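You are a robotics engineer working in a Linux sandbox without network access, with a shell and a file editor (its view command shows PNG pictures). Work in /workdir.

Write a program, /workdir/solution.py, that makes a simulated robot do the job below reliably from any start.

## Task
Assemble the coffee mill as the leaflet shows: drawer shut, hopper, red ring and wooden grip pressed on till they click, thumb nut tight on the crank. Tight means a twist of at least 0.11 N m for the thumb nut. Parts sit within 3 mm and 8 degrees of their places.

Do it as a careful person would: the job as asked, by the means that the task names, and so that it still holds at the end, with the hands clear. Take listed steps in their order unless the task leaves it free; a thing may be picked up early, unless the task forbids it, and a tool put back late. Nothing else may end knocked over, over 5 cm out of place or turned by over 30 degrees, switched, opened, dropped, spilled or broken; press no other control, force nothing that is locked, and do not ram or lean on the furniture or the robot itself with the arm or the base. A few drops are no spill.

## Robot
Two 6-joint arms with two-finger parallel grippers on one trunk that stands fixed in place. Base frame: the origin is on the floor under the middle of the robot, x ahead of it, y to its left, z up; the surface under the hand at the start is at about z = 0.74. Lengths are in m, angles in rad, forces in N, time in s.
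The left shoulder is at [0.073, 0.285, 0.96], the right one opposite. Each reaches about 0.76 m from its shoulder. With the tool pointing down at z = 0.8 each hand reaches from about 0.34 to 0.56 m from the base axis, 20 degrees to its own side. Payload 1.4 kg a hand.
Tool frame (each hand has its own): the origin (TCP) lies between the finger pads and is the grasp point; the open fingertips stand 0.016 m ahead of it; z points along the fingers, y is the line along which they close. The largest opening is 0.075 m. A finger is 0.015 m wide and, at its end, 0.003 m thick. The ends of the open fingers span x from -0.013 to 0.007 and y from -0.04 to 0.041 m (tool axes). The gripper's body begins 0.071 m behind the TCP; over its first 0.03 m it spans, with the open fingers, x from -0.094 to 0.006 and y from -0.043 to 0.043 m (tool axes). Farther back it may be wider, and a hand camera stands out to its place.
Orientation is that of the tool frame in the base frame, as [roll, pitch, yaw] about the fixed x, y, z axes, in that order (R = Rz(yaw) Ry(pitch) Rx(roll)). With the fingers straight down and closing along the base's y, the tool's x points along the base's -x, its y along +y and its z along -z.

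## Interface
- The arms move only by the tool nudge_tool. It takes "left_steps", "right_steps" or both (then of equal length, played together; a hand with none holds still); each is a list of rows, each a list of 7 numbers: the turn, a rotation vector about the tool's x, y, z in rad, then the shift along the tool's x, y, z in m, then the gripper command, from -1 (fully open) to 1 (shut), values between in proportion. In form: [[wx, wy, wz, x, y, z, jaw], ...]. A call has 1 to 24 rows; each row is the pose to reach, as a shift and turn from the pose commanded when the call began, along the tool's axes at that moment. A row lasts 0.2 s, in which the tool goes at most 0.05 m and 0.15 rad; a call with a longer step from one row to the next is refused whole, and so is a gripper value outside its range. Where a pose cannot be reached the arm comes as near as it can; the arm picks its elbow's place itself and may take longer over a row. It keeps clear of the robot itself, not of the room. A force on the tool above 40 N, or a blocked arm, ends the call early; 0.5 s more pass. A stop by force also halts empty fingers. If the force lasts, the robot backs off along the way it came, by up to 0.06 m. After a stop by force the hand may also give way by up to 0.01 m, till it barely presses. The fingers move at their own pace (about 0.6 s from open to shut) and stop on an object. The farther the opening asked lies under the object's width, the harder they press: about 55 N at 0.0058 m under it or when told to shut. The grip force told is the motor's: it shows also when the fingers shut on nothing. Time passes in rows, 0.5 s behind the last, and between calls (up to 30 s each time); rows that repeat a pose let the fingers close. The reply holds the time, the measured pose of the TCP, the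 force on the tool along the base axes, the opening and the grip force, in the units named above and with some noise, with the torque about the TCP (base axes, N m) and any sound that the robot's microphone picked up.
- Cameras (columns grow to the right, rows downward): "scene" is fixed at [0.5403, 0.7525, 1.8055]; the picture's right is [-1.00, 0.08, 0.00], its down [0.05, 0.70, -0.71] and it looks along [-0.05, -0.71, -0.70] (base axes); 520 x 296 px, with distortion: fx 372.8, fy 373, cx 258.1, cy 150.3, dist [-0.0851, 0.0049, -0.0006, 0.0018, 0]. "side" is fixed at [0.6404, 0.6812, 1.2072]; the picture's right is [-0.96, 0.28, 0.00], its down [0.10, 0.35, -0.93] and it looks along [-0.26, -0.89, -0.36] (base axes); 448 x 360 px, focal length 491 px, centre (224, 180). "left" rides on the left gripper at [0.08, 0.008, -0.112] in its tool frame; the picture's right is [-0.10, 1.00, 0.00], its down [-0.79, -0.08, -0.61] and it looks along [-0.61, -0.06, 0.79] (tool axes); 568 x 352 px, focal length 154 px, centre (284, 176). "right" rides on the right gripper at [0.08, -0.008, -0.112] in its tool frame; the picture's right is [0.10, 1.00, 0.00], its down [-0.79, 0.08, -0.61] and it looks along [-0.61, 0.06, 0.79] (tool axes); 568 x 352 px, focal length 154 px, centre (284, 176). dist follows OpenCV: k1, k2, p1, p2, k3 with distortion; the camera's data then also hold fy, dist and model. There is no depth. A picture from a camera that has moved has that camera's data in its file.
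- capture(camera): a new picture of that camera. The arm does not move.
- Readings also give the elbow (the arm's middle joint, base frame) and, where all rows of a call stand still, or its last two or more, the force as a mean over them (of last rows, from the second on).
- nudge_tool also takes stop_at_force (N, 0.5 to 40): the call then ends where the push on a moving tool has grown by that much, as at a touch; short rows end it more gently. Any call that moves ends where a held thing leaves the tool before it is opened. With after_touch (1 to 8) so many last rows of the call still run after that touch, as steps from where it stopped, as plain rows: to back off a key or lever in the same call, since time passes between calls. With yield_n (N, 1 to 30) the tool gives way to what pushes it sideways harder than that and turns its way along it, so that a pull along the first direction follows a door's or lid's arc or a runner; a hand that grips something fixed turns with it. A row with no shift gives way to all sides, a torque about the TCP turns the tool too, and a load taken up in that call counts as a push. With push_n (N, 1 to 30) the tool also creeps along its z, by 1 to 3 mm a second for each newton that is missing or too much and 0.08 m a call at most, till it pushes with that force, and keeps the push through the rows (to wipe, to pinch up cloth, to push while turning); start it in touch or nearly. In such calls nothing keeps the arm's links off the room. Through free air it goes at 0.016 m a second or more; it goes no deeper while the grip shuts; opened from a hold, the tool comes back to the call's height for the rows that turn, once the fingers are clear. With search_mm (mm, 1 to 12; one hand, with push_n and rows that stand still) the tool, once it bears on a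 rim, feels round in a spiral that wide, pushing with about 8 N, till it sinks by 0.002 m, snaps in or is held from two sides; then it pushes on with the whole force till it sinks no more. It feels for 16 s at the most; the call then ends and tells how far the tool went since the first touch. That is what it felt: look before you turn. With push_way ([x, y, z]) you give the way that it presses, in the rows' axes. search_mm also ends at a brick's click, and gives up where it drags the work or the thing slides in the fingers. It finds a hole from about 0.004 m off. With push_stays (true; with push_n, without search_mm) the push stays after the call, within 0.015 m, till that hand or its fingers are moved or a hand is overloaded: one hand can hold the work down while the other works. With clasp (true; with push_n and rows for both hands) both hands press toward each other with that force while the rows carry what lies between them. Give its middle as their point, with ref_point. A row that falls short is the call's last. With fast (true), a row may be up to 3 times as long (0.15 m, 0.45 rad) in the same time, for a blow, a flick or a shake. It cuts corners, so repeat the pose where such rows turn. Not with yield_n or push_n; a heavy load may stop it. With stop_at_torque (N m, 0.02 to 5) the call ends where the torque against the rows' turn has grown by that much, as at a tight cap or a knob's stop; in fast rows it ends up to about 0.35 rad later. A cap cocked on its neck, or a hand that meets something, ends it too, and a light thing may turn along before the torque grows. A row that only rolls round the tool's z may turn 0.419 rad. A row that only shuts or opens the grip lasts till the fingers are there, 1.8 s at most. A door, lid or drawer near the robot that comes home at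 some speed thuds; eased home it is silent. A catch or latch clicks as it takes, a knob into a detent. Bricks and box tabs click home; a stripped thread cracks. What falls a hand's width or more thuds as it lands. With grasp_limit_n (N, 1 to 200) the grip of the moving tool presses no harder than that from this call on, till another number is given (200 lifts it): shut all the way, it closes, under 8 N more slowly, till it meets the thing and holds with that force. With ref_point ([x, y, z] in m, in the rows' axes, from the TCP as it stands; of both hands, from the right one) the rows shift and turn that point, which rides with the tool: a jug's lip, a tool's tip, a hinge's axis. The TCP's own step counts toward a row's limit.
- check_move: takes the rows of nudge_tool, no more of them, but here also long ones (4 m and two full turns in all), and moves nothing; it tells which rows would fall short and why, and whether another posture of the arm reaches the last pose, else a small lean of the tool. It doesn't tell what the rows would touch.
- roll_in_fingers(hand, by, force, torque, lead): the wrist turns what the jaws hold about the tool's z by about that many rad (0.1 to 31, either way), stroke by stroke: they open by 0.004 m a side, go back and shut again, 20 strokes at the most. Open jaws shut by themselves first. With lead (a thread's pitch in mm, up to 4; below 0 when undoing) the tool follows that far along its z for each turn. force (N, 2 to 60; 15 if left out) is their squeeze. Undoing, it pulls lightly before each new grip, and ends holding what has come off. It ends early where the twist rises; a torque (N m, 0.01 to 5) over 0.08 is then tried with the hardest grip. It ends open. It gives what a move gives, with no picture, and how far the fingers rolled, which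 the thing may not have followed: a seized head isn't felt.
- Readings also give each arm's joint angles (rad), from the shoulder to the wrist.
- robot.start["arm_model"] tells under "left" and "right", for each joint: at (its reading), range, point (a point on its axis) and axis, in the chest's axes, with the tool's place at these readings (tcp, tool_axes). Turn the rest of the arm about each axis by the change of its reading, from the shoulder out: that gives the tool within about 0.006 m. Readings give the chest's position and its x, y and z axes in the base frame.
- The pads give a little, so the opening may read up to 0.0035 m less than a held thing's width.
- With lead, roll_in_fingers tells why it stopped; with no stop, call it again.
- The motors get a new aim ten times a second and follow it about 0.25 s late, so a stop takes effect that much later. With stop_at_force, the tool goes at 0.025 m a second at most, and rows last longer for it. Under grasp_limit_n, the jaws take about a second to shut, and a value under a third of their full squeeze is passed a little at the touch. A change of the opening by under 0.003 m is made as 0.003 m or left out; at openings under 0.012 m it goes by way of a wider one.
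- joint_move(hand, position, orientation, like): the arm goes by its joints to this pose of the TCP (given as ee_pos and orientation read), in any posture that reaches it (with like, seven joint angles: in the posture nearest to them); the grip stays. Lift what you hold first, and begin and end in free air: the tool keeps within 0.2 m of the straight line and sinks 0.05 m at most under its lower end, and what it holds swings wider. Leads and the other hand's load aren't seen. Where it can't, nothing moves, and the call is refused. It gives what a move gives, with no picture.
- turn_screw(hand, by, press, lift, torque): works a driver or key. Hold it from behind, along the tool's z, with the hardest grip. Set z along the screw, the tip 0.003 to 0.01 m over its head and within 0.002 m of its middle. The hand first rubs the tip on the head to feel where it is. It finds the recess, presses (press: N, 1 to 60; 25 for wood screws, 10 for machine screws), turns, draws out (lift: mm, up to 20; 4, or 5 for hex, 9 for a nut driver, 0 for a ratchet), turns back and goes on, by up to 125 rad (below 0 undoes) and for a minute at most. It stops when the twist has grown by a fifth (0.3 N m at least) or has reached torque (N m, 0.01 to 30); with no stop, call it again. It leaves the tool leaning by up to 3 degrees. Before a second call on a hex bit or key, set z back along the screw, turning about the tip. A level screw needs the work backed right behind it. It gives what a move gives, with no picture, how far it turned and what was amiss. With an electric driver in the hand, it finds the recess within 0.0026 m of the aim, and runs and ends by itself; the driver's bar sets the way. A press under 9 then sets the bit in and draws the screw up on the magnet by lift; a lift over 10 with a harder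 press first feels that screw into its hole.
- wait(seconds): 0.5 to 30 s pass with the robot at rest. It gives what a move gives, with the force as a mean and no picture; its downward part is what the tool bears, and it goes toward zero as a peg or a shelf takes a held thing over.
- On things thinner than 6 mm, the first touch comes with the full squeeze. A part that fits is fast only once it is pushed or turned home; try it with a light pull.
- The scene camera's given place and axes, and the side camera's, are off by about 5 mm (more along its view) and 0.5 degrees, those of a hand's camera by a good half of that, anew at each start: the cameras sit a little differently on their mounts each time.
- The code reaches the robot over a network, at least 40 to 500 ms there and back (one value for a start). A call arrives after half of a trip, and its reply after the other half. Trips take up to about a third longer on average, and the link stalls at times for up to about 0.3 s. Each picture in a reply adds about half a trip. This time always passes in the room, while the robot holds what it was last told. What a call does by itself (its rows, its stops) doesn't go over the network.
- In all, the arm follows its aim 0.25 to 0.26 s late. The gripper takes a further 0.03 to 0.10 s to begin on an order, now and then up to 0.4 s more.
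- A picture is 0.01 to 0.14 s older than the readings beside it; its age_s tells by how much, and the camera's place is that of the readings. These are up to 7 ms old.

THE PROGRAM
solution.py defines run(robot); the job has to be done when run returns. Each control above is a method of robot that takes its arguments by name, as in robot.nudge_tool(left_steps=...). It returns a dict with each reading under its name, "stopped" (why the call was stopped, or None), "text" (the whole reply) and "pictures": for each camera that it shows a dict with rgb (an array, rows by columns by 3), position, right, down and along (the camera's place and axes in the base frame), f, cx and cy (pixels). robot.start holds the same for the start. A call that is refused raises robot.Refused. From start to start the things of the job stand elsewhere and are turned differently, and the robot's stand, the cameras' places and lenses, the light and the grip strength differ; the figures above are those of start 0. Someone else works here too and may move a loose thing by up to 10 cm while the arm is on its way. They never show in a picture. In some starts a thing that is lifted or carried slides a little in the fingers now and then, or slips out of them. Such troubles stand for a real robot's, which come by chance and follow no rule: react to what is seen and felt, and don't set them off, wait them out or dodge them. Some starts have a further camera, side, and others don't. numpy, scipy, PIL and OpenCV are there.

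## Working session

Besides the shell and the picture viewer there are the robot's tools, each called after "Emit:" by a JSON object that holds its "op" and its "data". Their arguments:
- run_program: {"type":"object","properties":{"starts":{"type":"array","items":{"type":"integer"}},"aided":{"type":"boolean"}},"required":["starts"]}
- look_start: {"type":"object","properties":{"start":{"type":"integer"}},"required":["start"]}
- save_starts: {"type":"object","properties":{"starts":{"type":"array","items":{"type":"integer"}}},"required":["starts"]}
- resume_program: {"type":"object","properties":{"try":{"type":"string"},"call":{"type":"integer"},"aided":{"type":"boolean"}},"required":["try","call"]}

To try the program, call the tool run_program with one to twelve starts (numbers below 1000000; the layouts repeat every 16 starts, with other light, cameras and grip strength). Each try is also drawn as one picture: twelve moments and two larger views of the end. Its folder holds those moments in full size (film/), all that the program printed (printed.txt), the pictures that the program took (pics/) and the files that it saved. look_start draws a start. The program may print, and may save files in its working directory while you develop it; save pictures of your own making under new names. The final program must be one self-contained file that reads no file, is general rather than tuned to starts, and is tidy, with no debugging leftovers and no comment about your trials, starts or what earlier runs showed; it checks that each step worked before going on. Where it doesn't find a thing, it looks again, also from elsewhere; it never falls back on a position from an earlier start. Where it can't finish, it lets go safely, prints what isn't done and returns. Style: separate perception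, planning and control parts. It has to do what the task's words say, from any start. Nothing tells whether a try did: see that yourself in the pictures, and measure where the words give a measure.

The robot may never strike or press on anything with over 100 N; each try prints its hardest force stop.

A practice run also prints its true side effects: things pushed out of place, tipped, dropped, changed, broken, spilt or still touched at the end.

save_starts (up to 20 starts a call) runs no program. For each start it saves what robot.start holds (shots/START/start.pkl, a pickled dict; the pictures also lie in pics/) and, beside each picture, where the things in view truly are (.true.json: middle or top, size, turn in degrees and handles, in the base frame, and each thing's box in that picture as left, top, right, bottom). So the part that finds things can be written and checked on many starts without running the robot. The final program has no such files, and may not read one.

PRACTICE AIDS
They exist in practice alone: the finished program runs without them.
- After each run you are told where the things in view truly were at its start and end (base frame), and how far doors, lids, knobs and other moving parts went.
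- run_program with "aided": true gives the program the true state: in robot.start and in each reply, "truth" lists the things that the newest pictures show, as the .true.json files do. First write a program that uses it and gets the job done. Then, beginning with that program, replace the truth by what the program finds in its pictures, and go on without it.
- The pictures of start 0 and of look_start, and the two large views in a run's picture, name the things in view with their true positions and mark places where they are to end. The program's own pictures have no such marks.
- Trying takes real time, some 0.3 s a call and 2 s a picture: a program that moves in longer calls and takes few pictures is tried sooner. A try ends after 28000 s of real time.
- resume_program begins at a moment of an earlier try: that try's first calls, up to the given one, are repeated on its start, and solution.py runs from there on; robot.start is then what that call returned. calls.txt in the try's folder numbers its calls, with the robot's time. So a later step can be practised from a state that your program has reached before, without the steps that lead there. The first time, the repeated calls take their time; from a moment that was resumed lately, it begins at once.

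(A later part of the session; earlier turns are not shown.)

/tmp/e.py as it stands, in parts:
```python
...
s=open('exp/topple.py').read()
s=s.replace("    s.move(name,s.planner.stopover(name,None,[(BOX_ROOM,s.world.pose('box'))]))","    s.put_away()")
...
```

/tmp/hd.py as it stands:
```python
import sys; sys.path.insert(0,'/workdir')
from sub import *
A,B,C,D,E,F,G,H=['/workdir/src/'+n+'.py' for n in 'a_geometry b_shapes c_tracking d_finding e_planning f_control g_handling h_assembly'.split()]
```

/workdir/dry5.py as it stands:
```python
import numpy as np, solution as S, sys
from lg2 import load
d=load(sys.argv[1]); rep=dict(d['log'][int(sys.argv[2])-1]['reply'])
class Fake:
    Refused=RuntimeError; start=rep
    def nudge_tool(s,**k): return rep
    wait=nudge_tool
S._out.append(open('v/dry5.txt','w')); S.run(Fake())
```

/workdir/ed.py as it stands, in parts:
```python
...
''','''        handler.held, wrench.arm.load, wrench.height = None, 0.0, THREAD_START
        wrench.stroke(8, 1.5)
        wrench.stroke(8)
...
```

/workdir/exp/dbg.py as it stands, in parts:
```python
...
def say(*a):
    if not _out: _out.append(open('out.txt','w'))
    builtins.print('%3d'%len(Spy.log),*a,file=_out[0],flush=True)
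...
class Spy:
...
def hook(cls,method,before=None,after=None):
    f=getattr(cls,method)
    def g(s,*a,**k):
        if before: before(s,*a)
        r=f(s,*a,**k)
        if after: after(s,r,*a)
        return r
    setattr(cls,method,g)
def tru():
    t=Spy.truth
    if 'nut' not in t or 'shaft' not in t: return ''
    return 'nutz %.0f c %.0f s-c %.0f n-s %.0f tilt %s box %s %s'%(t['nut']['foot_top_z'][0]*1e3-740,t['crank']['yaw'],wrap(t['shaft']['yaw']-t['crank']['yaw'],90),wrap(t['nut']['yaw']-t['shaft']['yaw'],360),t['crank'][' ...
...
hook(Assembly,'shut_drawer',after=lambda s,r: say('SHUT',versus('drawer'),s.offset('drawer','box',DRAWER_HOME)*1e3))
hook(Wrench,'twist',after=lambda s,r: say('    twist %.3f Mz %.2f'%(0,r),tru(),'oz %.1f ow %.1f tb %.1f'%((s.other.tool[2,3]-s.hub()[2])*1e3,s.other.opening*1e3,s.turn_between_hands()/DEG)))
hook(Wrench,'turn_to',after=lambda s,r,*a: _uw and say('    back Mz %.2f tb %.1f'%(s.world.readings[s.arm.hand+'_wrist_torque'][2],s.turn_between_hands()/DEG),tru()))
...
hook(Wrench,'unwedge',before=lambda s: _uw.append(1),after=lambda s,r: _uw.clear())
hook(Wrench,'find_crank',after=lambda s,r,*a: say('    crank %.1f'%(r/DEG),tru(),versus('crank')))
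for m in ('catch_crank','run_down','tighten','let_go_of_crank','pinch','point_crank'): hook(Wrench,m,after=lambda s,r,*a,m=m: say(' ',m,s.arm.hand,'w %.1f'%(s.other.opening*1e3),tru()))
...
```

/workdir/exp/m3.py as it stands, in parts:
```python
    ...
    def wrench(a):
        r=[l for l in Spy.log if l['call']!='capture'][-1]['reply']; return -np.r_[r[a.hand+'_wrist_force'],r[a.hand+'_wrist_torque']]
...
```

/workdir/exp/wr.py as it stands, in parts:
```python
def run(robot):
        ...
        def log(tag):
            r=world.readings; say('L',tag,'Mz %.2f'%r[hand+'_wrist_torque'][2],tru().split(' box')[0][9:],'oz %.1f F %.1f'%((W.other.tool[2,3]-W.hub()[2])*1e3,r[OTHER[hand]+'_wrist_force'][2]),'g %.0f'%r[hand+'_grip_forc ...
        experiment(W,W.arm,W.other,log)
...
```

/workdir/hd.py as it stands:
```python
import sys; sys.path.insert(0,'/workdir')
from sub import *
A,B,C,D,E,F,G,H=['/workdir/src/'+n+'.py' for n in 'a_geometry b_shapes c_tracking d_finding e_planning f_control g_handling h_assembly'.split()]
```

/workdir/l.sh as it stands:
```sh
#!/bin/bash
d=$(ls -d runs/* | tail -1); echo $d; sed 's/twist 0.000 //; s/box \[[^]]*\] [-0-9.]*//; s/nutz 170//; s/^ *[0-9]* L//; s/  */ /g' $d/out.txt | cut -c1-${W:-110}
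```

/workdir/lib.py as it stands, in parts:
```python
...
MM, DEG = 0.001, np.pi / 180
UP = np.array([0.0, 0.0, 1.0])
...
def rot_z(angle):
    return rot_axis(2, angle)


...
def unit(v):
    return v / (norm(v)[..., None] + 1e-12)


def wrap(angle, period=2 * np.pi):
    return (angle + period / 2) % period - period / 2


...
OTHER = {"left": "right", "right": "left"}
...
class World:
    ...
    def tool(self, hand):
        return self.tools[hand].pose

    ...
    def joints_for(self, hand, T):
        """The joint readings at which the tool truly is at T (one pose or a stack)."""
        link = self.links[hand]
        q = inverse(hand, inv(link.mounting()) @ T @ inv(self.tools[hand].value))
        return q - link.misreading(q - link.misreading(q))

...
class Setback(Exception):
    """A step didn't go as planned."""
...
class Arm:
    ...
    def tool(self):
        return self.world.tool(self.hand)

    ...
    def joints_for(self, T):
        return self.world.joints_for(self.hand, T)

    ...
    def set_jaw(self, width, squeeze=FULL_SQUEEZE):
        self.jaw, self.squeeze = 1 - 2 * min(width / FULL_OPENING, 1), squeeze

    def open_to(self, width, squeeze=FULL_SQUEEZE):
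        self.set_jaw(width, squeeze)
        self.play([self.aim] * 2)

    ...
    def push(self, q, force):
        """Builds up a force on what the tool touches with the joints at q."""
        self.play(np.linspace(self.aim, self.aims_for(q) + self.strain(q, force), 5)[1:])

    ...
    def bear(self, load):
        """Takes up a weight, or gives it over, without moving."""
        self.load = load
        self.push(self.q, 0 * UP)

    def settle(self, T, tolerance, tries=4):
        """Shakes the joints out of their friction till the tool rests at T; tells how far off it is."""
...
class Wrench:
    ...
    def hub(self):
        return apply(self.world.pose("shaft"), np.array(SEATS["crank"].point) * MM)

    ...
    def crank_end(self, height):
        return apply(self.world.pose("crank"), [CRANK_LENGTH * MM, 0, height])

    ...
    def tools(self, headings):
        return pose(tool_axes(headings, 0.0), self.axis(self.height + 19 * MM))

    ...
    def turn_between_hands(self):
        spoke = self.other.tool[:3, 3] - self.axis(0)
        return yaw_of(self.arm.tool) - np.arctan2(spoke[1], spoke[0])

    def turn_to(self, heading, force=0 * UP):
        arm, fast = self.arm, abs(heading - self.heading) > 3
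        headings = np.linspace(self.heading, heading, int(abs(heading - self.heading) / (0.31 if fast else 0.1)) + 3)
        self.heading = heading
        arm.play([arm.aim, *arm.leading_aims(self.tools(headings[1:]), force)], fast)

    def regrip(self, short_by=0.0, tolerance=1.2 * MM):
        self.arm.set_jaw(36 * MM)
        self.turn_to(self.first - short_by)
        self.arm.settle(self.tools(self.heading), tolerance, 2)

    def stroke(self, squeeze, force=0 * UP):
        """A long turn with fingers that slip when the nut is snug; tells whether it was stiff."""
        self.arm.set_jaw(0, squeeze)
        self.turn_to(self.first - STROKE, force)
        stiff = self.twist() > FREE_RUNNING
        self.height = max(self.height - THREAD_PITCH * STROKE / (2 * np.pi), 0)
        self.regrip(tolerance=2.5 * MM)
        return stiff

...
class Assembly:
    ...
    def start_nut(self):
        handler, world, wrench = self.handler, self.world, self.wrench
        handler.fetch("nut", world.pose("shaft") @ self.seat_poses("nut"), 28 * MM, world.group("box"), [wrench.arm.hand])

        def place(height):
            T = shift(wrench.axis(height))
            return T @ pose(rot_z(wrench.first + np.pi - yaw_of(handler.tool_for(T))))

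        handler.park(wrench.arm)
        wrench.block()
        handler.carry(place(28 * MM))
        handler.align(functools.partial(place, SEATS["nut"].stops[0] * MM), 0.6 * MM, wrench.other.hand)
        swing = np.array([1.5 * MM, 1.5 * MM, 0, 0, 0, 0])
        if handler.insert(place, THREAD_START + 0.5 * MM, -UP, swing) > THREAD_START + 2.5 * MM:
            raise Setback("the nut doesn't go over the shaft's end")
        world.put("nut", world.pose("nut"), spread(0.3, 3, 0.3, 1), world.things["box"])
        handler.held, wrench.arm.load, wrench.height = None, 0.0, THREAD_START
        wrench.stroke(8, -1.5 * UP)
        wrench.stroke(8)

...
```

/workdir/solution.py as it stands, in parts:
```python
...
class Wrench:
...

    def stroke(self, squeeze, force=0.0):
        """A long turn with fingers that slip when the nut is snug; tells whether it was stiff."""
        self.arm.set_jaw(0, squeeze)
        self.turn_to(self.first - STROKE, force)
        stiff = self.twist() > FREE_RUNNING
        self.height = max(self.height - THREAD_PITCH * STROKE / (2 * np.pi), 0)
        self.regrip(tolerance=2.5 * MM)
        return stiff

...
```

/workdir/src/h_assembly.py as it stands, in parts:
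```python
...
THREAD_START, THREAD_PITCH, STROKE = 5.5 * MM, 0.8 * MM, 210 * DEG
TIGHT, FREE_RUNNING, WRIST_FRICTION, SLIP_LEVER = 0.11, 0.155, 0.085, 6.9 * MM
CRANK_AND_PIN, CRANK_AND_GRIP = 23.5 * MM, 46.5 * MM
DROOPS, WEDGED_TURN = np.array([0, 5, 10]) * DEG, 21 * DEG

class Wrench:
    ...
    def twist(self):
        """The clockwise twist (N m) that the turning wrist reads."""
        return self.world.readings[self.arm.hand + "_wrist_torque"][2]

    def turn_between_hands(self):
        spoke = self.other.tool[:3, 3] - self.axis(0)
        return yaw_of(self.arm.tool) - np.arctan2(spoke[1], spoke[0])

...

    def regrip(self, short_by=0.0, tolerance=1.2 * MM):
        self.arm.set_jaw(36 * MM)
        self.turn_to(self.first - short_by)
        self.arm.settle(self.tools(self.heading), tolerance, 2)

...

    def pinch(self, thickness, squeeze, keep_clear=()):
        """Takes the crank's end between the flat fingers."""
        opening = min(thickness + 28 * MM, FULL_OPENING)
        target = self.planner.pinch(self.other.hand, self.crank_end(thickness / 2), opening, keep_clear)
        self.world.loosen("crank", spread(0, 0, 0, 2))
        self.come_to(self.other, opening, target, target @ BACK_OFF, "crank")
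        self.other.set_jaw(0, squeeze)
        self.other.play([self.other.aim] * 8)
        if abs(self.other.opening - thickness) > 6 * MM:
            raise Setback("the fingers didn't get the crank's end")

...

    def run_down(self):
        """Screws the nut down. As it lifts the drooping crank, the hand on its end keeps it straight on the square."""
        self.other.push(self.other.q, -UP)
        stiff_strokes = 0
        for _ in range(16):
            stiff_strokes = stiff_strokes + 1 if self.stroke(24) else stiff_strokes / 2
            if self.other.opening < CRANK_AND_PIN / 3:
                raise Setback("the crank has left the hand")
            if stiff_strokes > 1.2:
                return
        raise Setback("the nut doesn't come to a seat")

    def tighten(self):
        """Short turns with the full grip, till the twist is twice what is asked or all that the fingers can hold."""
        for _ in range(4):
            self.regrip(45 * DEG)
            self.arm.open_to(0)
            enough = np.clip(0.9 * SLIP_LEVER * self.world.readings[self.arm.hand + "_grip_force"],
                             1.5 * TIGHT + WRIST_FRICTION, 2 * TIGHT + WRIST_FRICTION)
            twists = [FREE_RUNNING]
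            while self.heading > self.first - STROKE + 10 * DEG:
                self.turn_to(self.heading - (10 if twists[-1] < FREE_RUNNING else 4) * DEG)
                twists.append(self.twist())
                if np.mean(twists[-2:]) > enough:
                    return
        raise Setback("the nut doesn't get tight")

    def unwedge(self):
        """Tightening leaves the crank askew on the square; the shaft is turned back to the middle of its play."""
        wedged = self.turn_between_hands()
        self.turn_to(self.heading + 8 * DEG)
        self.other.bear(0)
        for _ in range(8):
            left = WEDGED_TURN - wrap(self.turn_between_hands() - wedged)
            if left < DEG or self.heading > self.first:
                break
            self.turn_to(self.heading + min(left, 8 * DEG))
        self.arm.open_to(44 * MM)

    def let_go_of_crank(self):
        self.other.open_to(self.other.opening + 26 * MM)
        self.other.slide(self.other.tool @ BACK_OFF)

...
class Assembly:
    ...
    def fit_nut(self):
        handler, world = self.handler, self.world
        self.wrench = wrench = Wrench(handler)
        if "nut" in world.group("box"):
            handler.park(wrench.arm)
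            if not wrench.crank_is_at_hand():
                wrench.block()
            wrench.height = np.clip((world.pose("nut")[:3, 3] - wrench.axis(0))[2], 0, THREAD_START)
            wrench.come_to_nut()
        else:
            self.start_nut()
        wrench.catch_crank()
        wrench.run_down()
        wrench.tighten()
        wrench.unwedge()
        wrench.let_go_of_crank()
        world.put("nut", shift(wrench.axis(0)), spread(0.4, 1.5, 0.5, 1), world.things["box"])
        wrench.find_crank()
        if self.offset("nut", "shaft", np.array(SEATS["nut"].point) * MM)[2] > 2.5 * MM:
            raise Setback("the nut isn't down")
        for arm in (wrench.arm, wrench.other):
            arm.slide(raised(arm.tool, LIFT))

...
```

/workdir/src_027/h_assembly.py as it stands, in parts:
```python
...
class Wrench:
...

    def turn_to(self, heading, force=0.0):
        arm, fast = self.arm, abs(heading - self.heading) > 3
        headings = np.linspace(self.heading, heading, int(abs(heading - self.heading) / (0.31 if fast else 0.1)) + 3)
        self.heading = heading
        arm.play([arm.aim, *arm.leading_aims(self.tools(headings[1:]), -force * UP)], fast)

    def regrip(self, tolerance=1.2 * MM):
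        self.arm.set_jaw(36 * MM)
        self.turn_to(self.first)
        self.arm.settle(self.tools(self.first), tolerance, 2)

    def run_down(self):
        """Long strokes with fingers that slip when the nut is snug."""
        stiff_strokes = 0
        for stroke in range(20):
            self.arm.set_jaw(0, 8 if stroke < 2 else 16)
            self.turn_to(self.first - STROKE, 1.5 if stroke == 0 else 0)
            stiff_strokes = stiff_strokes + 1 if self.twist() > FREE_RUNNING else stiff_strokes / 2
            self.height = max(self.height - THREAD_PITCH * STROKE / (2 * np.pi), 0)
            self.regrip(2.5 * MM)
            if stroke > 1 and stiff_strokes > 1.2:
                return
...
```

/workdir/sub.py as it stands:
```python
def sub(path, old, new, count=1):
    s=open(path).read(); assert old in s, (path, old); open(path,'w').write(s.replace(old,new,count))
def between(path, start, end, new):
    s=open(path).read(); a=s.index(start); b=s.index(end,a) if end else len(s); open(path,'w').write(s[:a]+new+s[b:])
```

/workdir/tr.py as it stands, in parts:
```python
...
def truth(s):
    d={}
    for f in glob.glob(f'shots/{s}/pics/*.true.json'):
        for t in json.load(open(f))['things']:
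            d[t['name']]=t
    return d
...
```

View /workdir/runs/034_start33/film.png

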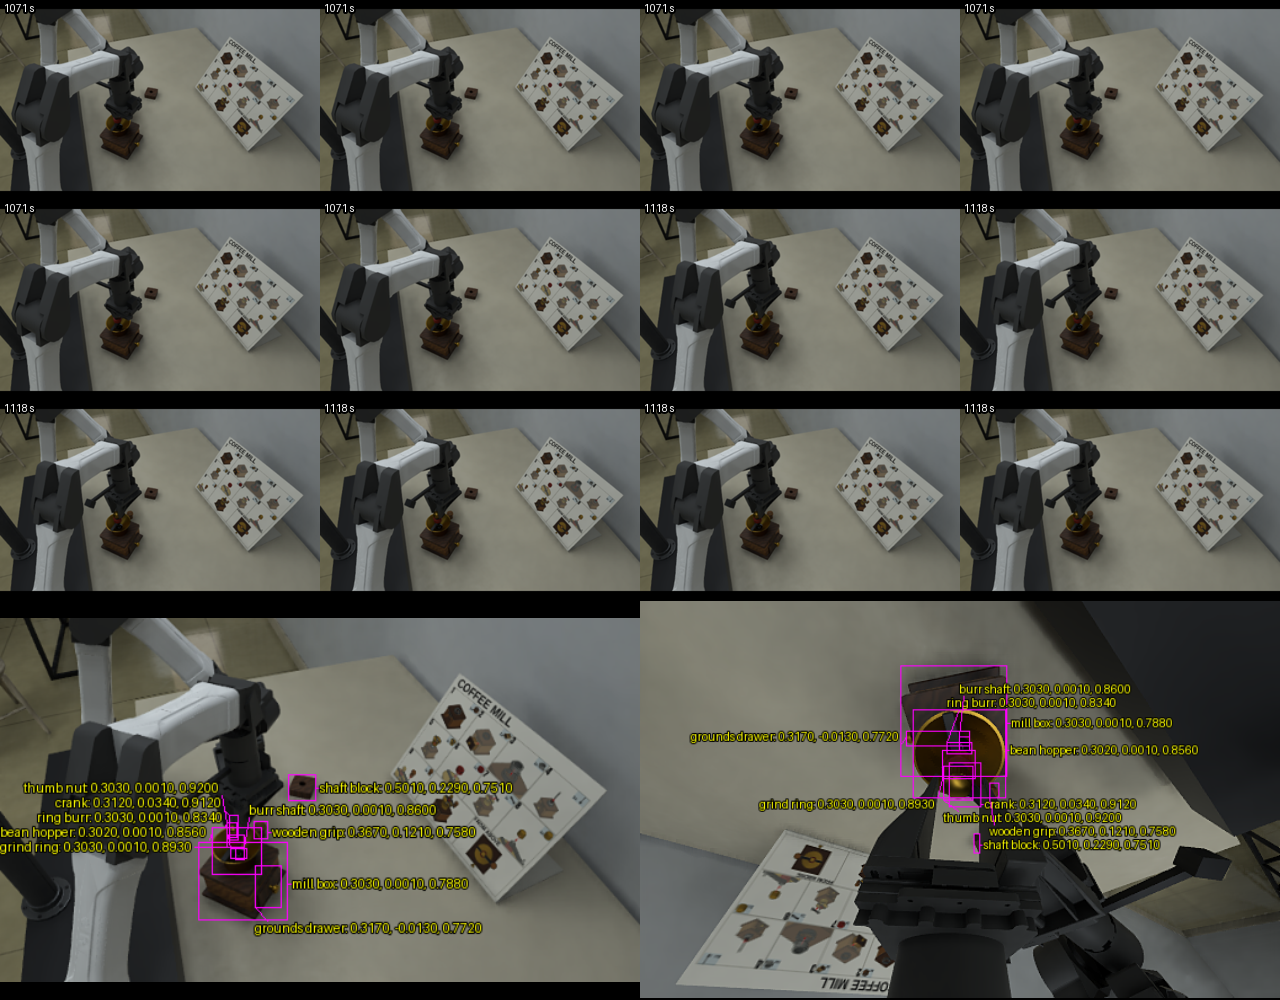

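```bash
cd /workdir && python - <<'EOF'
from hd import *
sub(H,'def turn_to(self, heading, force=0.0):','def turn_to(self, heading, force=0 * UP):')
sub(H,'self.tools(headings[1:]), -force * UP)','self.tools(headings[1:]), force)')
sub(H,'def stroke(self, squeeze, force=0.0):','def stroke(self, squeeze, force=0 * UP):')
sub(H,'wrench.stroke(8, 1.5)','wrench.stroke(8, -1.5 * UP)')
sub('exp/wr.py',"'tb %.1f'%(wrap(W.turn_between_hands())/DEG))","'tb %.0f'%(wrap(W.turn_between_hands())/DEG),*[(np.array(r[h+'_wrist_force'])@rot_z(Spy.truth['crank']['yaw']*DEG)).round().astype(int) for h in (hand,OTHER[hand])],*[Spy.truth[n]['tilt'] for n in ('box','hopper','shaft')])")
EOF
cat > exp/x5.py <<'EOF'

def experiment(W,arm,other,log):
    log('start'); W.regrip(); arm.open_to(0)
    out=unit((W.crank_end(0)-W.hub())*[1,1,0]); F=-5*out+2*np.cross(out,UP)-4*UP
    other.push(other.q,-10*UP); log('lean')
    for k in range(9):
        W.turn_to(W.heading-5*DEG,F); log('seat')
    W.turn_to(W.heading+2*DEG); arm.open_to(.036); log('open')
    other.bear(0); log('bear')
    W.regrip()
    for f in (8,11,13,15,17): other.push(other.joints_for(T:=other.tool if f==8 else T),-f*UP); log('lean %d'%f)
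EOF
./build.sh exp/dbg.py exp/res.py exp/wr.py exp/x5.py && timeout 100 python dry5.py 029_start33 490; tail -1 v/dry5.txt
```

```text
 25 L lean 17 Mz -0.06 c 85 s-c 0 n-s -5 tilt 1 oz 9.5 F 3.4 g 0 tb -113 [ 3 -3  2] [ 0 -1  3] 0 0 1
```

Emit:
{"op": "resume_program", "data": {"try": "029_start33", "call": 490, "aided": true}}

```text
start 33: the program ran to its end; ended at 1117 s after 25 calls; force stops 0; side effects: mill crank is still touched; mill nut is still touched; picture: runs/035_start33/film.png
truly, at the start (base frame, m): mill box middle [0.549, 0.094, 0.788], turned 108.0 degrees; grounds drawer middle [0.624, 0.373, 0.762], turned -154.0 degrees; ring burr middle [0.397, 0.391, 0.75], turned -4.0 degrees; burr shaft middle [0.503, 0.229, 0.807], turned -124.0 degrees; crank middle [0.545, -0.169, 0.752], turned -102.0 degrees; bean hopper middle [0.399, 0.238, 0.77], turned -175.0 degrees; grind ring middle [0.682, 0.218, 0.747], turned -58.0 degrees; thumb nut middle [0.497, -0.124, 0.749], turned 78.0 degrees; wooden grip middle [0.367, 0.121, 0.758], turned 4.0 degrees; shaft block middle [0.503, 0.229, 0.751], turned -124.0 degrees
truly, at the end (base frame, m): mill box middle [0.303, 0.001, 0.788], turned 45.0 degrees; grounds drawer middle [0.318, -0.013, 0.772], turned 45.0 degrees; ring burr middle [0.303, 0.001, 0.834], turned -134.0 degrees; burr shaft middle [0.303, 0.005, 0.86], turned 76.0 degrees; crank middle [0.309, 0.041, 0.909], turned 81.0 degrees; bean hopper middle [0.303, 0.004, 0.856], turned 45.0 degrees; grind ring middle [0.304, 0.006, 0.893], turned -177.0 degrees; thumb nut middle [0.304, 0.008, 0.92], turned 55.0 degrees; wooden grip middle [0.367, 0.121, 0.758], turned 4.0 degrees; shaft block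 middle [0.501, 0.229, 0.751], turned -124.0 degrees
```

```bash
cd /workdir; ./l.sh
```

```text
runs/035_start33
 start Mz -0.03 c 85 s-c 0 n-s -5 tilt 1 oz 9.2 F 3.7 g 0 tb -113 [ 3 -2 2] [1 0 4] 0 0 1
 lean Mz -0.02 c 85 s-c 0 n-s -5 tilt 2 oz 7.2 F 7.4 g 60 tb -112 [-1 1 1] [-1 -1 7] 0 0 1
 seat Mz 0.13 c 85 s-c 0 n-s -9 tilt 2 oz 7.0 F 7.0 g 60 tb -117 [1 3 1] [ 0 -1 7] 0 0 1
 seat Mz 0.05 c 85 s-c 0 n-s -15 tilt 2 oz 7.0 F 8.2 g 60 tb -122 [4 1 3] [-2 0 8] 0 0 1
 seat Mz 0.14 c 85 s-c 0 n-s -19 tilt 2 oz 6.9 F 9.4 g 60 tb -126 [0 4 2] [1 0 9] 0 0 1
 seat Mz 0.29 c 84 s-c -1 n-s -21 tilt 2 oz 6.8 F 8.7 g 60 tb -129 [3 1 4] [ 0 -2 9] 0 0 1
 seat Mz 0.37 c 80 s-c -1 n-s -22 tilt 2 oz 6.9 F 9.7 g 60 tb -130 [2 1 0] [-4 -2 10] 0 0 1
 seat Mz 0.50 c 77 s-c -2 n-s -22 tilt 2 oz 6.6 F 8.5 g 60 tb -132 [-1 3 2] [-2 -4 8] 0 0 1
 seat Mz 0.42 c 77 s-c -4 n-s -22 tilt 2 oz 6.7 F 7.4 g 60 tb -137 [2 3 2] [-5 -4 7] 0 0 1
 seat Mz 0.37 c 77 s-c -5 n-s -21 tilt 2 oz 6.7 F 7.5 g 60 tb -142 [2 3 1] [-3 -4 8] 0 0 1
 seat Mz 0.30 c 77 s-c -5 n-s -21 tilt 2 oz 6.7 F 8.2 g 60 tb -147 [0 4 1] [-2 -2 8] 0 0 1
 open Mz 0.00 c 79 s-c -5 n-s -21 tilt 2 oz 6.5 F 8.9 g 0 tb -149 [2 0 0] [ 0 -1 9] 0 0 1
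 bear Mz -0.04 c 80 s-c -5 n-s -21 tilt 1 oz 9.9 F 1.0 g 0 tb -150 [ 2 -1 0] [-1 1 1] 0 0 1
 lean 8 Mz -0.01 c 80 s-c -4 n-s -22 tilt 1 oz 7.4 F 6.1 g 0 tb -108 [-1 0 0] [-2 -1 6] 0 0 1
 lean 11 Mz 0.01 c 81 s-c -5 n-s -21 tilt 2 oz 6.0 F 8.9 g 0 tb -108 [-1 0 0] [-3 1 9] 0 0 1
 lean 13 Mz 0.00 c 81 s-c -5 n-s -21 tilt 2 oz 5.9 F 10.2 g 0 tb -108 [-1 0 0] [ 0 -1 10] 0 0 1
 lean 15 Mz 0.02 c 81 s-c -4 n-s -22 tilt 2 oz 5.0 F 13.1 g 0 tb -109 [0 0 0] [ 0 0 13] 0 0 1
 25 >> heard: pop, pop
 lean 17 Mz 0.01 c 81 s-c -5 n-s -21 tilt 5 oz 0.8 F 14.2 g 0 tb -108 [0 0 0] [ 3 -1 14] 0 3 4
```

```bash
cd /workdir; cat > ed.py <<'EOF'
from hd import *
between(H,'    def run_down(','    def let_go_of_crank(','''    def run_down(self):
        """Screws the nut down till it has lifted the drooping crank nearly level."""
        self.other.push(self.other.q, -UP)
        for _ in range(12):
            nearly_level = self.other.tool[2, 3] > self.hub()[2] + CRANK_AND_PIN / 2 - 6.3 * MM
            if nearly_level or self.stroke(20) > FREE_RUNNING:
                return

    def tighten(self):
        """Short turns with the full grip, till the twist is well over what is asked.

        The square has play in the crank. A push on the crank's end binds it there, so that it stays straight,
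        and the turning hand pushes the other way, so that the shaft doesn't prise the hopper off.
        """
        out = unit((self.other.tool[:3, 3] - self.hub()) * [1, 1, 0])
        counterforce = -5 * out + 2 * np.cross(out, UP) - 4 * UP
        for _ in range(6):
            self.arm.open_to(0)
            self.other.push(self.other.q, -7.5 * UP)
            twists = [0, 0]
            while self.heading > self.first - STROKE + (5 if twists[-1] > FREE_RUNNING else 15) * DEG:
                self.turn_to(self.heading - (3 if twists[-1] > FREE_RUNNING else 5) * DEG, counterforce)
                twists.append(self.twist())
                if min(twists[-4:]) > FREE_RUNNING or np.mean(twists[-2:]) > FREE_RUNNING + TIGHT:
                    return self.relax()
            self.relax()
            self.regrip()
        raise Setback("the nut doesn't get tight")

    def relax(self):
        self.arm.bear(0)
        self.other.push(self.other.q, -4 * UP)
        self.arm.open_to(44 * MM)

''')
sub(H,'''        self.other.open_to(self.other.opening + 26 * MM)''','''        self.other.bear(0)
        self.other.open_to(self.other.opening + 26 * MM)''')
sub(H,'''        """The clockwise twist (N m) that the turning wrist reads."""
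        return self.world.readings[self.arm.hand + "_wrist_torque"][2]''','''        """The clockwise twist (N m) that the turning wrist reads, with its own friction."""
        return self.world.readings[self.arm.hand + "_wrist_torque"][2]''')
between(H,'    def turn_between_hands(','    def turn_to(','')
between(H,'    def regrip(','    def pinch(','''    def regrip(self, tolerance=1.2 * MM):
        self.arm.set_jaw(36 * MM)
        self.turn_to(self.first)
        self.arm.settle(self.tools(self.first), tolerance, 2)

    def stroke(self, squeeze, force=0 * UP):
        """A long turn with fingers that slip if the nut sticks; tells the twist at its end."""
        self.arm.set_jaw(0, squeeze)
        self.turn_to(self.first - STROKE, force)
        twist = self.twist()
        self.height = max(self.height - THREAD_PITCH * STROKE / (2 * np.pi), 0)
        self.regrip(2.5 * MM)
        return twist

''')
sub(H,'TIGHT, FREE_RUNNING, WRIST_FRICTION, SLIP_LEVER = 0.11, 0.155, 0.085, 6.9 * MM','TIGHT, FREE_RUNNING = 0.11, 0.21')
sub(H,'DROOPS, WEDGED_TURN = np.array([0, 5, 10]) * DEG, 21 * DEG','DROOPS = np.array([0, 5, 10]) * DEG')
sub(H,'        wrench.unwedge()\n','')
sub(H,'''                twists.append(self.twist())
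''','''                twists.append(self.twist())
                if self.other.opening < CRANK_AND_PIN / 3:
                    raise Setback("the crank has left the hand")
''')
between('exp/dbg.py',"hook(Wrench,'twist'","hook(Wrench,'find_crank'","hook(Wrench,'twist',after=lambda s,r: say('    twist %.3f Mz %.2f'%(0,r),tru(),'oz %.1f F %.0f'%((s.other.tool[2,3]-s.hub()[2])*1e3,s.world.readings[s.other.hand+'_wrist_force'][2])))\n")
EOF
python ed.py; sed -n '/def tighten/,/def find_crank/p' src/h_assembly.py; grep -n "bear(" src/g_handling.py
```

```text
    def tighten(self):
        """Short turns with the full grip, till the twist is well over what is asked.

        The square has play in the crank. A push on the crank's end binds it there, so that it stays straight,
        and the turning hand pushes the other way, so that the shaft doesn't prise the hopper off.
        """
        out = unit((self.other.tool[:3, 3] - self.hub()) * [1, 1, 0])
        counterforce = -5 * out + 2 * np.cross(out, UP) - 4 * UP
        for _ in range(6):
            self.arm.open_to(0)
            self.other.push(self.other.q, -7.5 * UP)
            twists = [0, 0]
            while self.heading > self.first - STROKE + (5 if twists[-1] > FREE_RUNNING else 15) * DEG:
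                self.turn_to(self.heading - (3 if twists[-1] > FREE_RUNNING else 5) * DEG, counterforce)
                twists.append(self.twist())
                if self.other.opening < CRANK_AND_PIN / 3:
                    raise Setback("the crank has left the hand")
                if min(twists[-4:]) > FREE_RUNNING or np.mean(twists[-2:]) > FREE_RUNNING + TIGHT:
                    return self.relax()
            self.relax()
            self.regrip()
        raise Setback("the nut doesn't get tight")

    def relax(self):
        self.arm.bear(0)
        self.other.push(self.other.q, -4 * UP)
        self.arm.open_to(44 * MM)

    def let_go_of_crank(self):
        self.other.bear(0)
        self.other.open_to(self.other.opening + 26 * MM)
        self.other.slide(self.other.tool @ BACK_OFF)

    def find_crank(self, droops=(0,)):
124:            arm.bear(arm.load)
187:        arm.bear(sum(WEIGHT[part] for part in world.group(name)))
209:        arm.bear(0)
261:        arm.bear(0)
```

```bash
cd /workdir && cat build.sh && wc -l src/*.py
```

```text
#!/bin/bash
# usage: build.sh [extra files...]  -> solution.py (and lib.py without the extras)
cat src/[a-z]_*.py > lib.py
cat lib.py "$@" > solution.py
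   382 src/a_geometry.py
   119 src/b_shapes.py
   474 src/c_tracking.py
   395 src/d_finding.py
   398 src/e_planning.py
   127 src/f_control.py
   327 src/g_handling.py
   450 src/h_assembly.py
  2672 total
```

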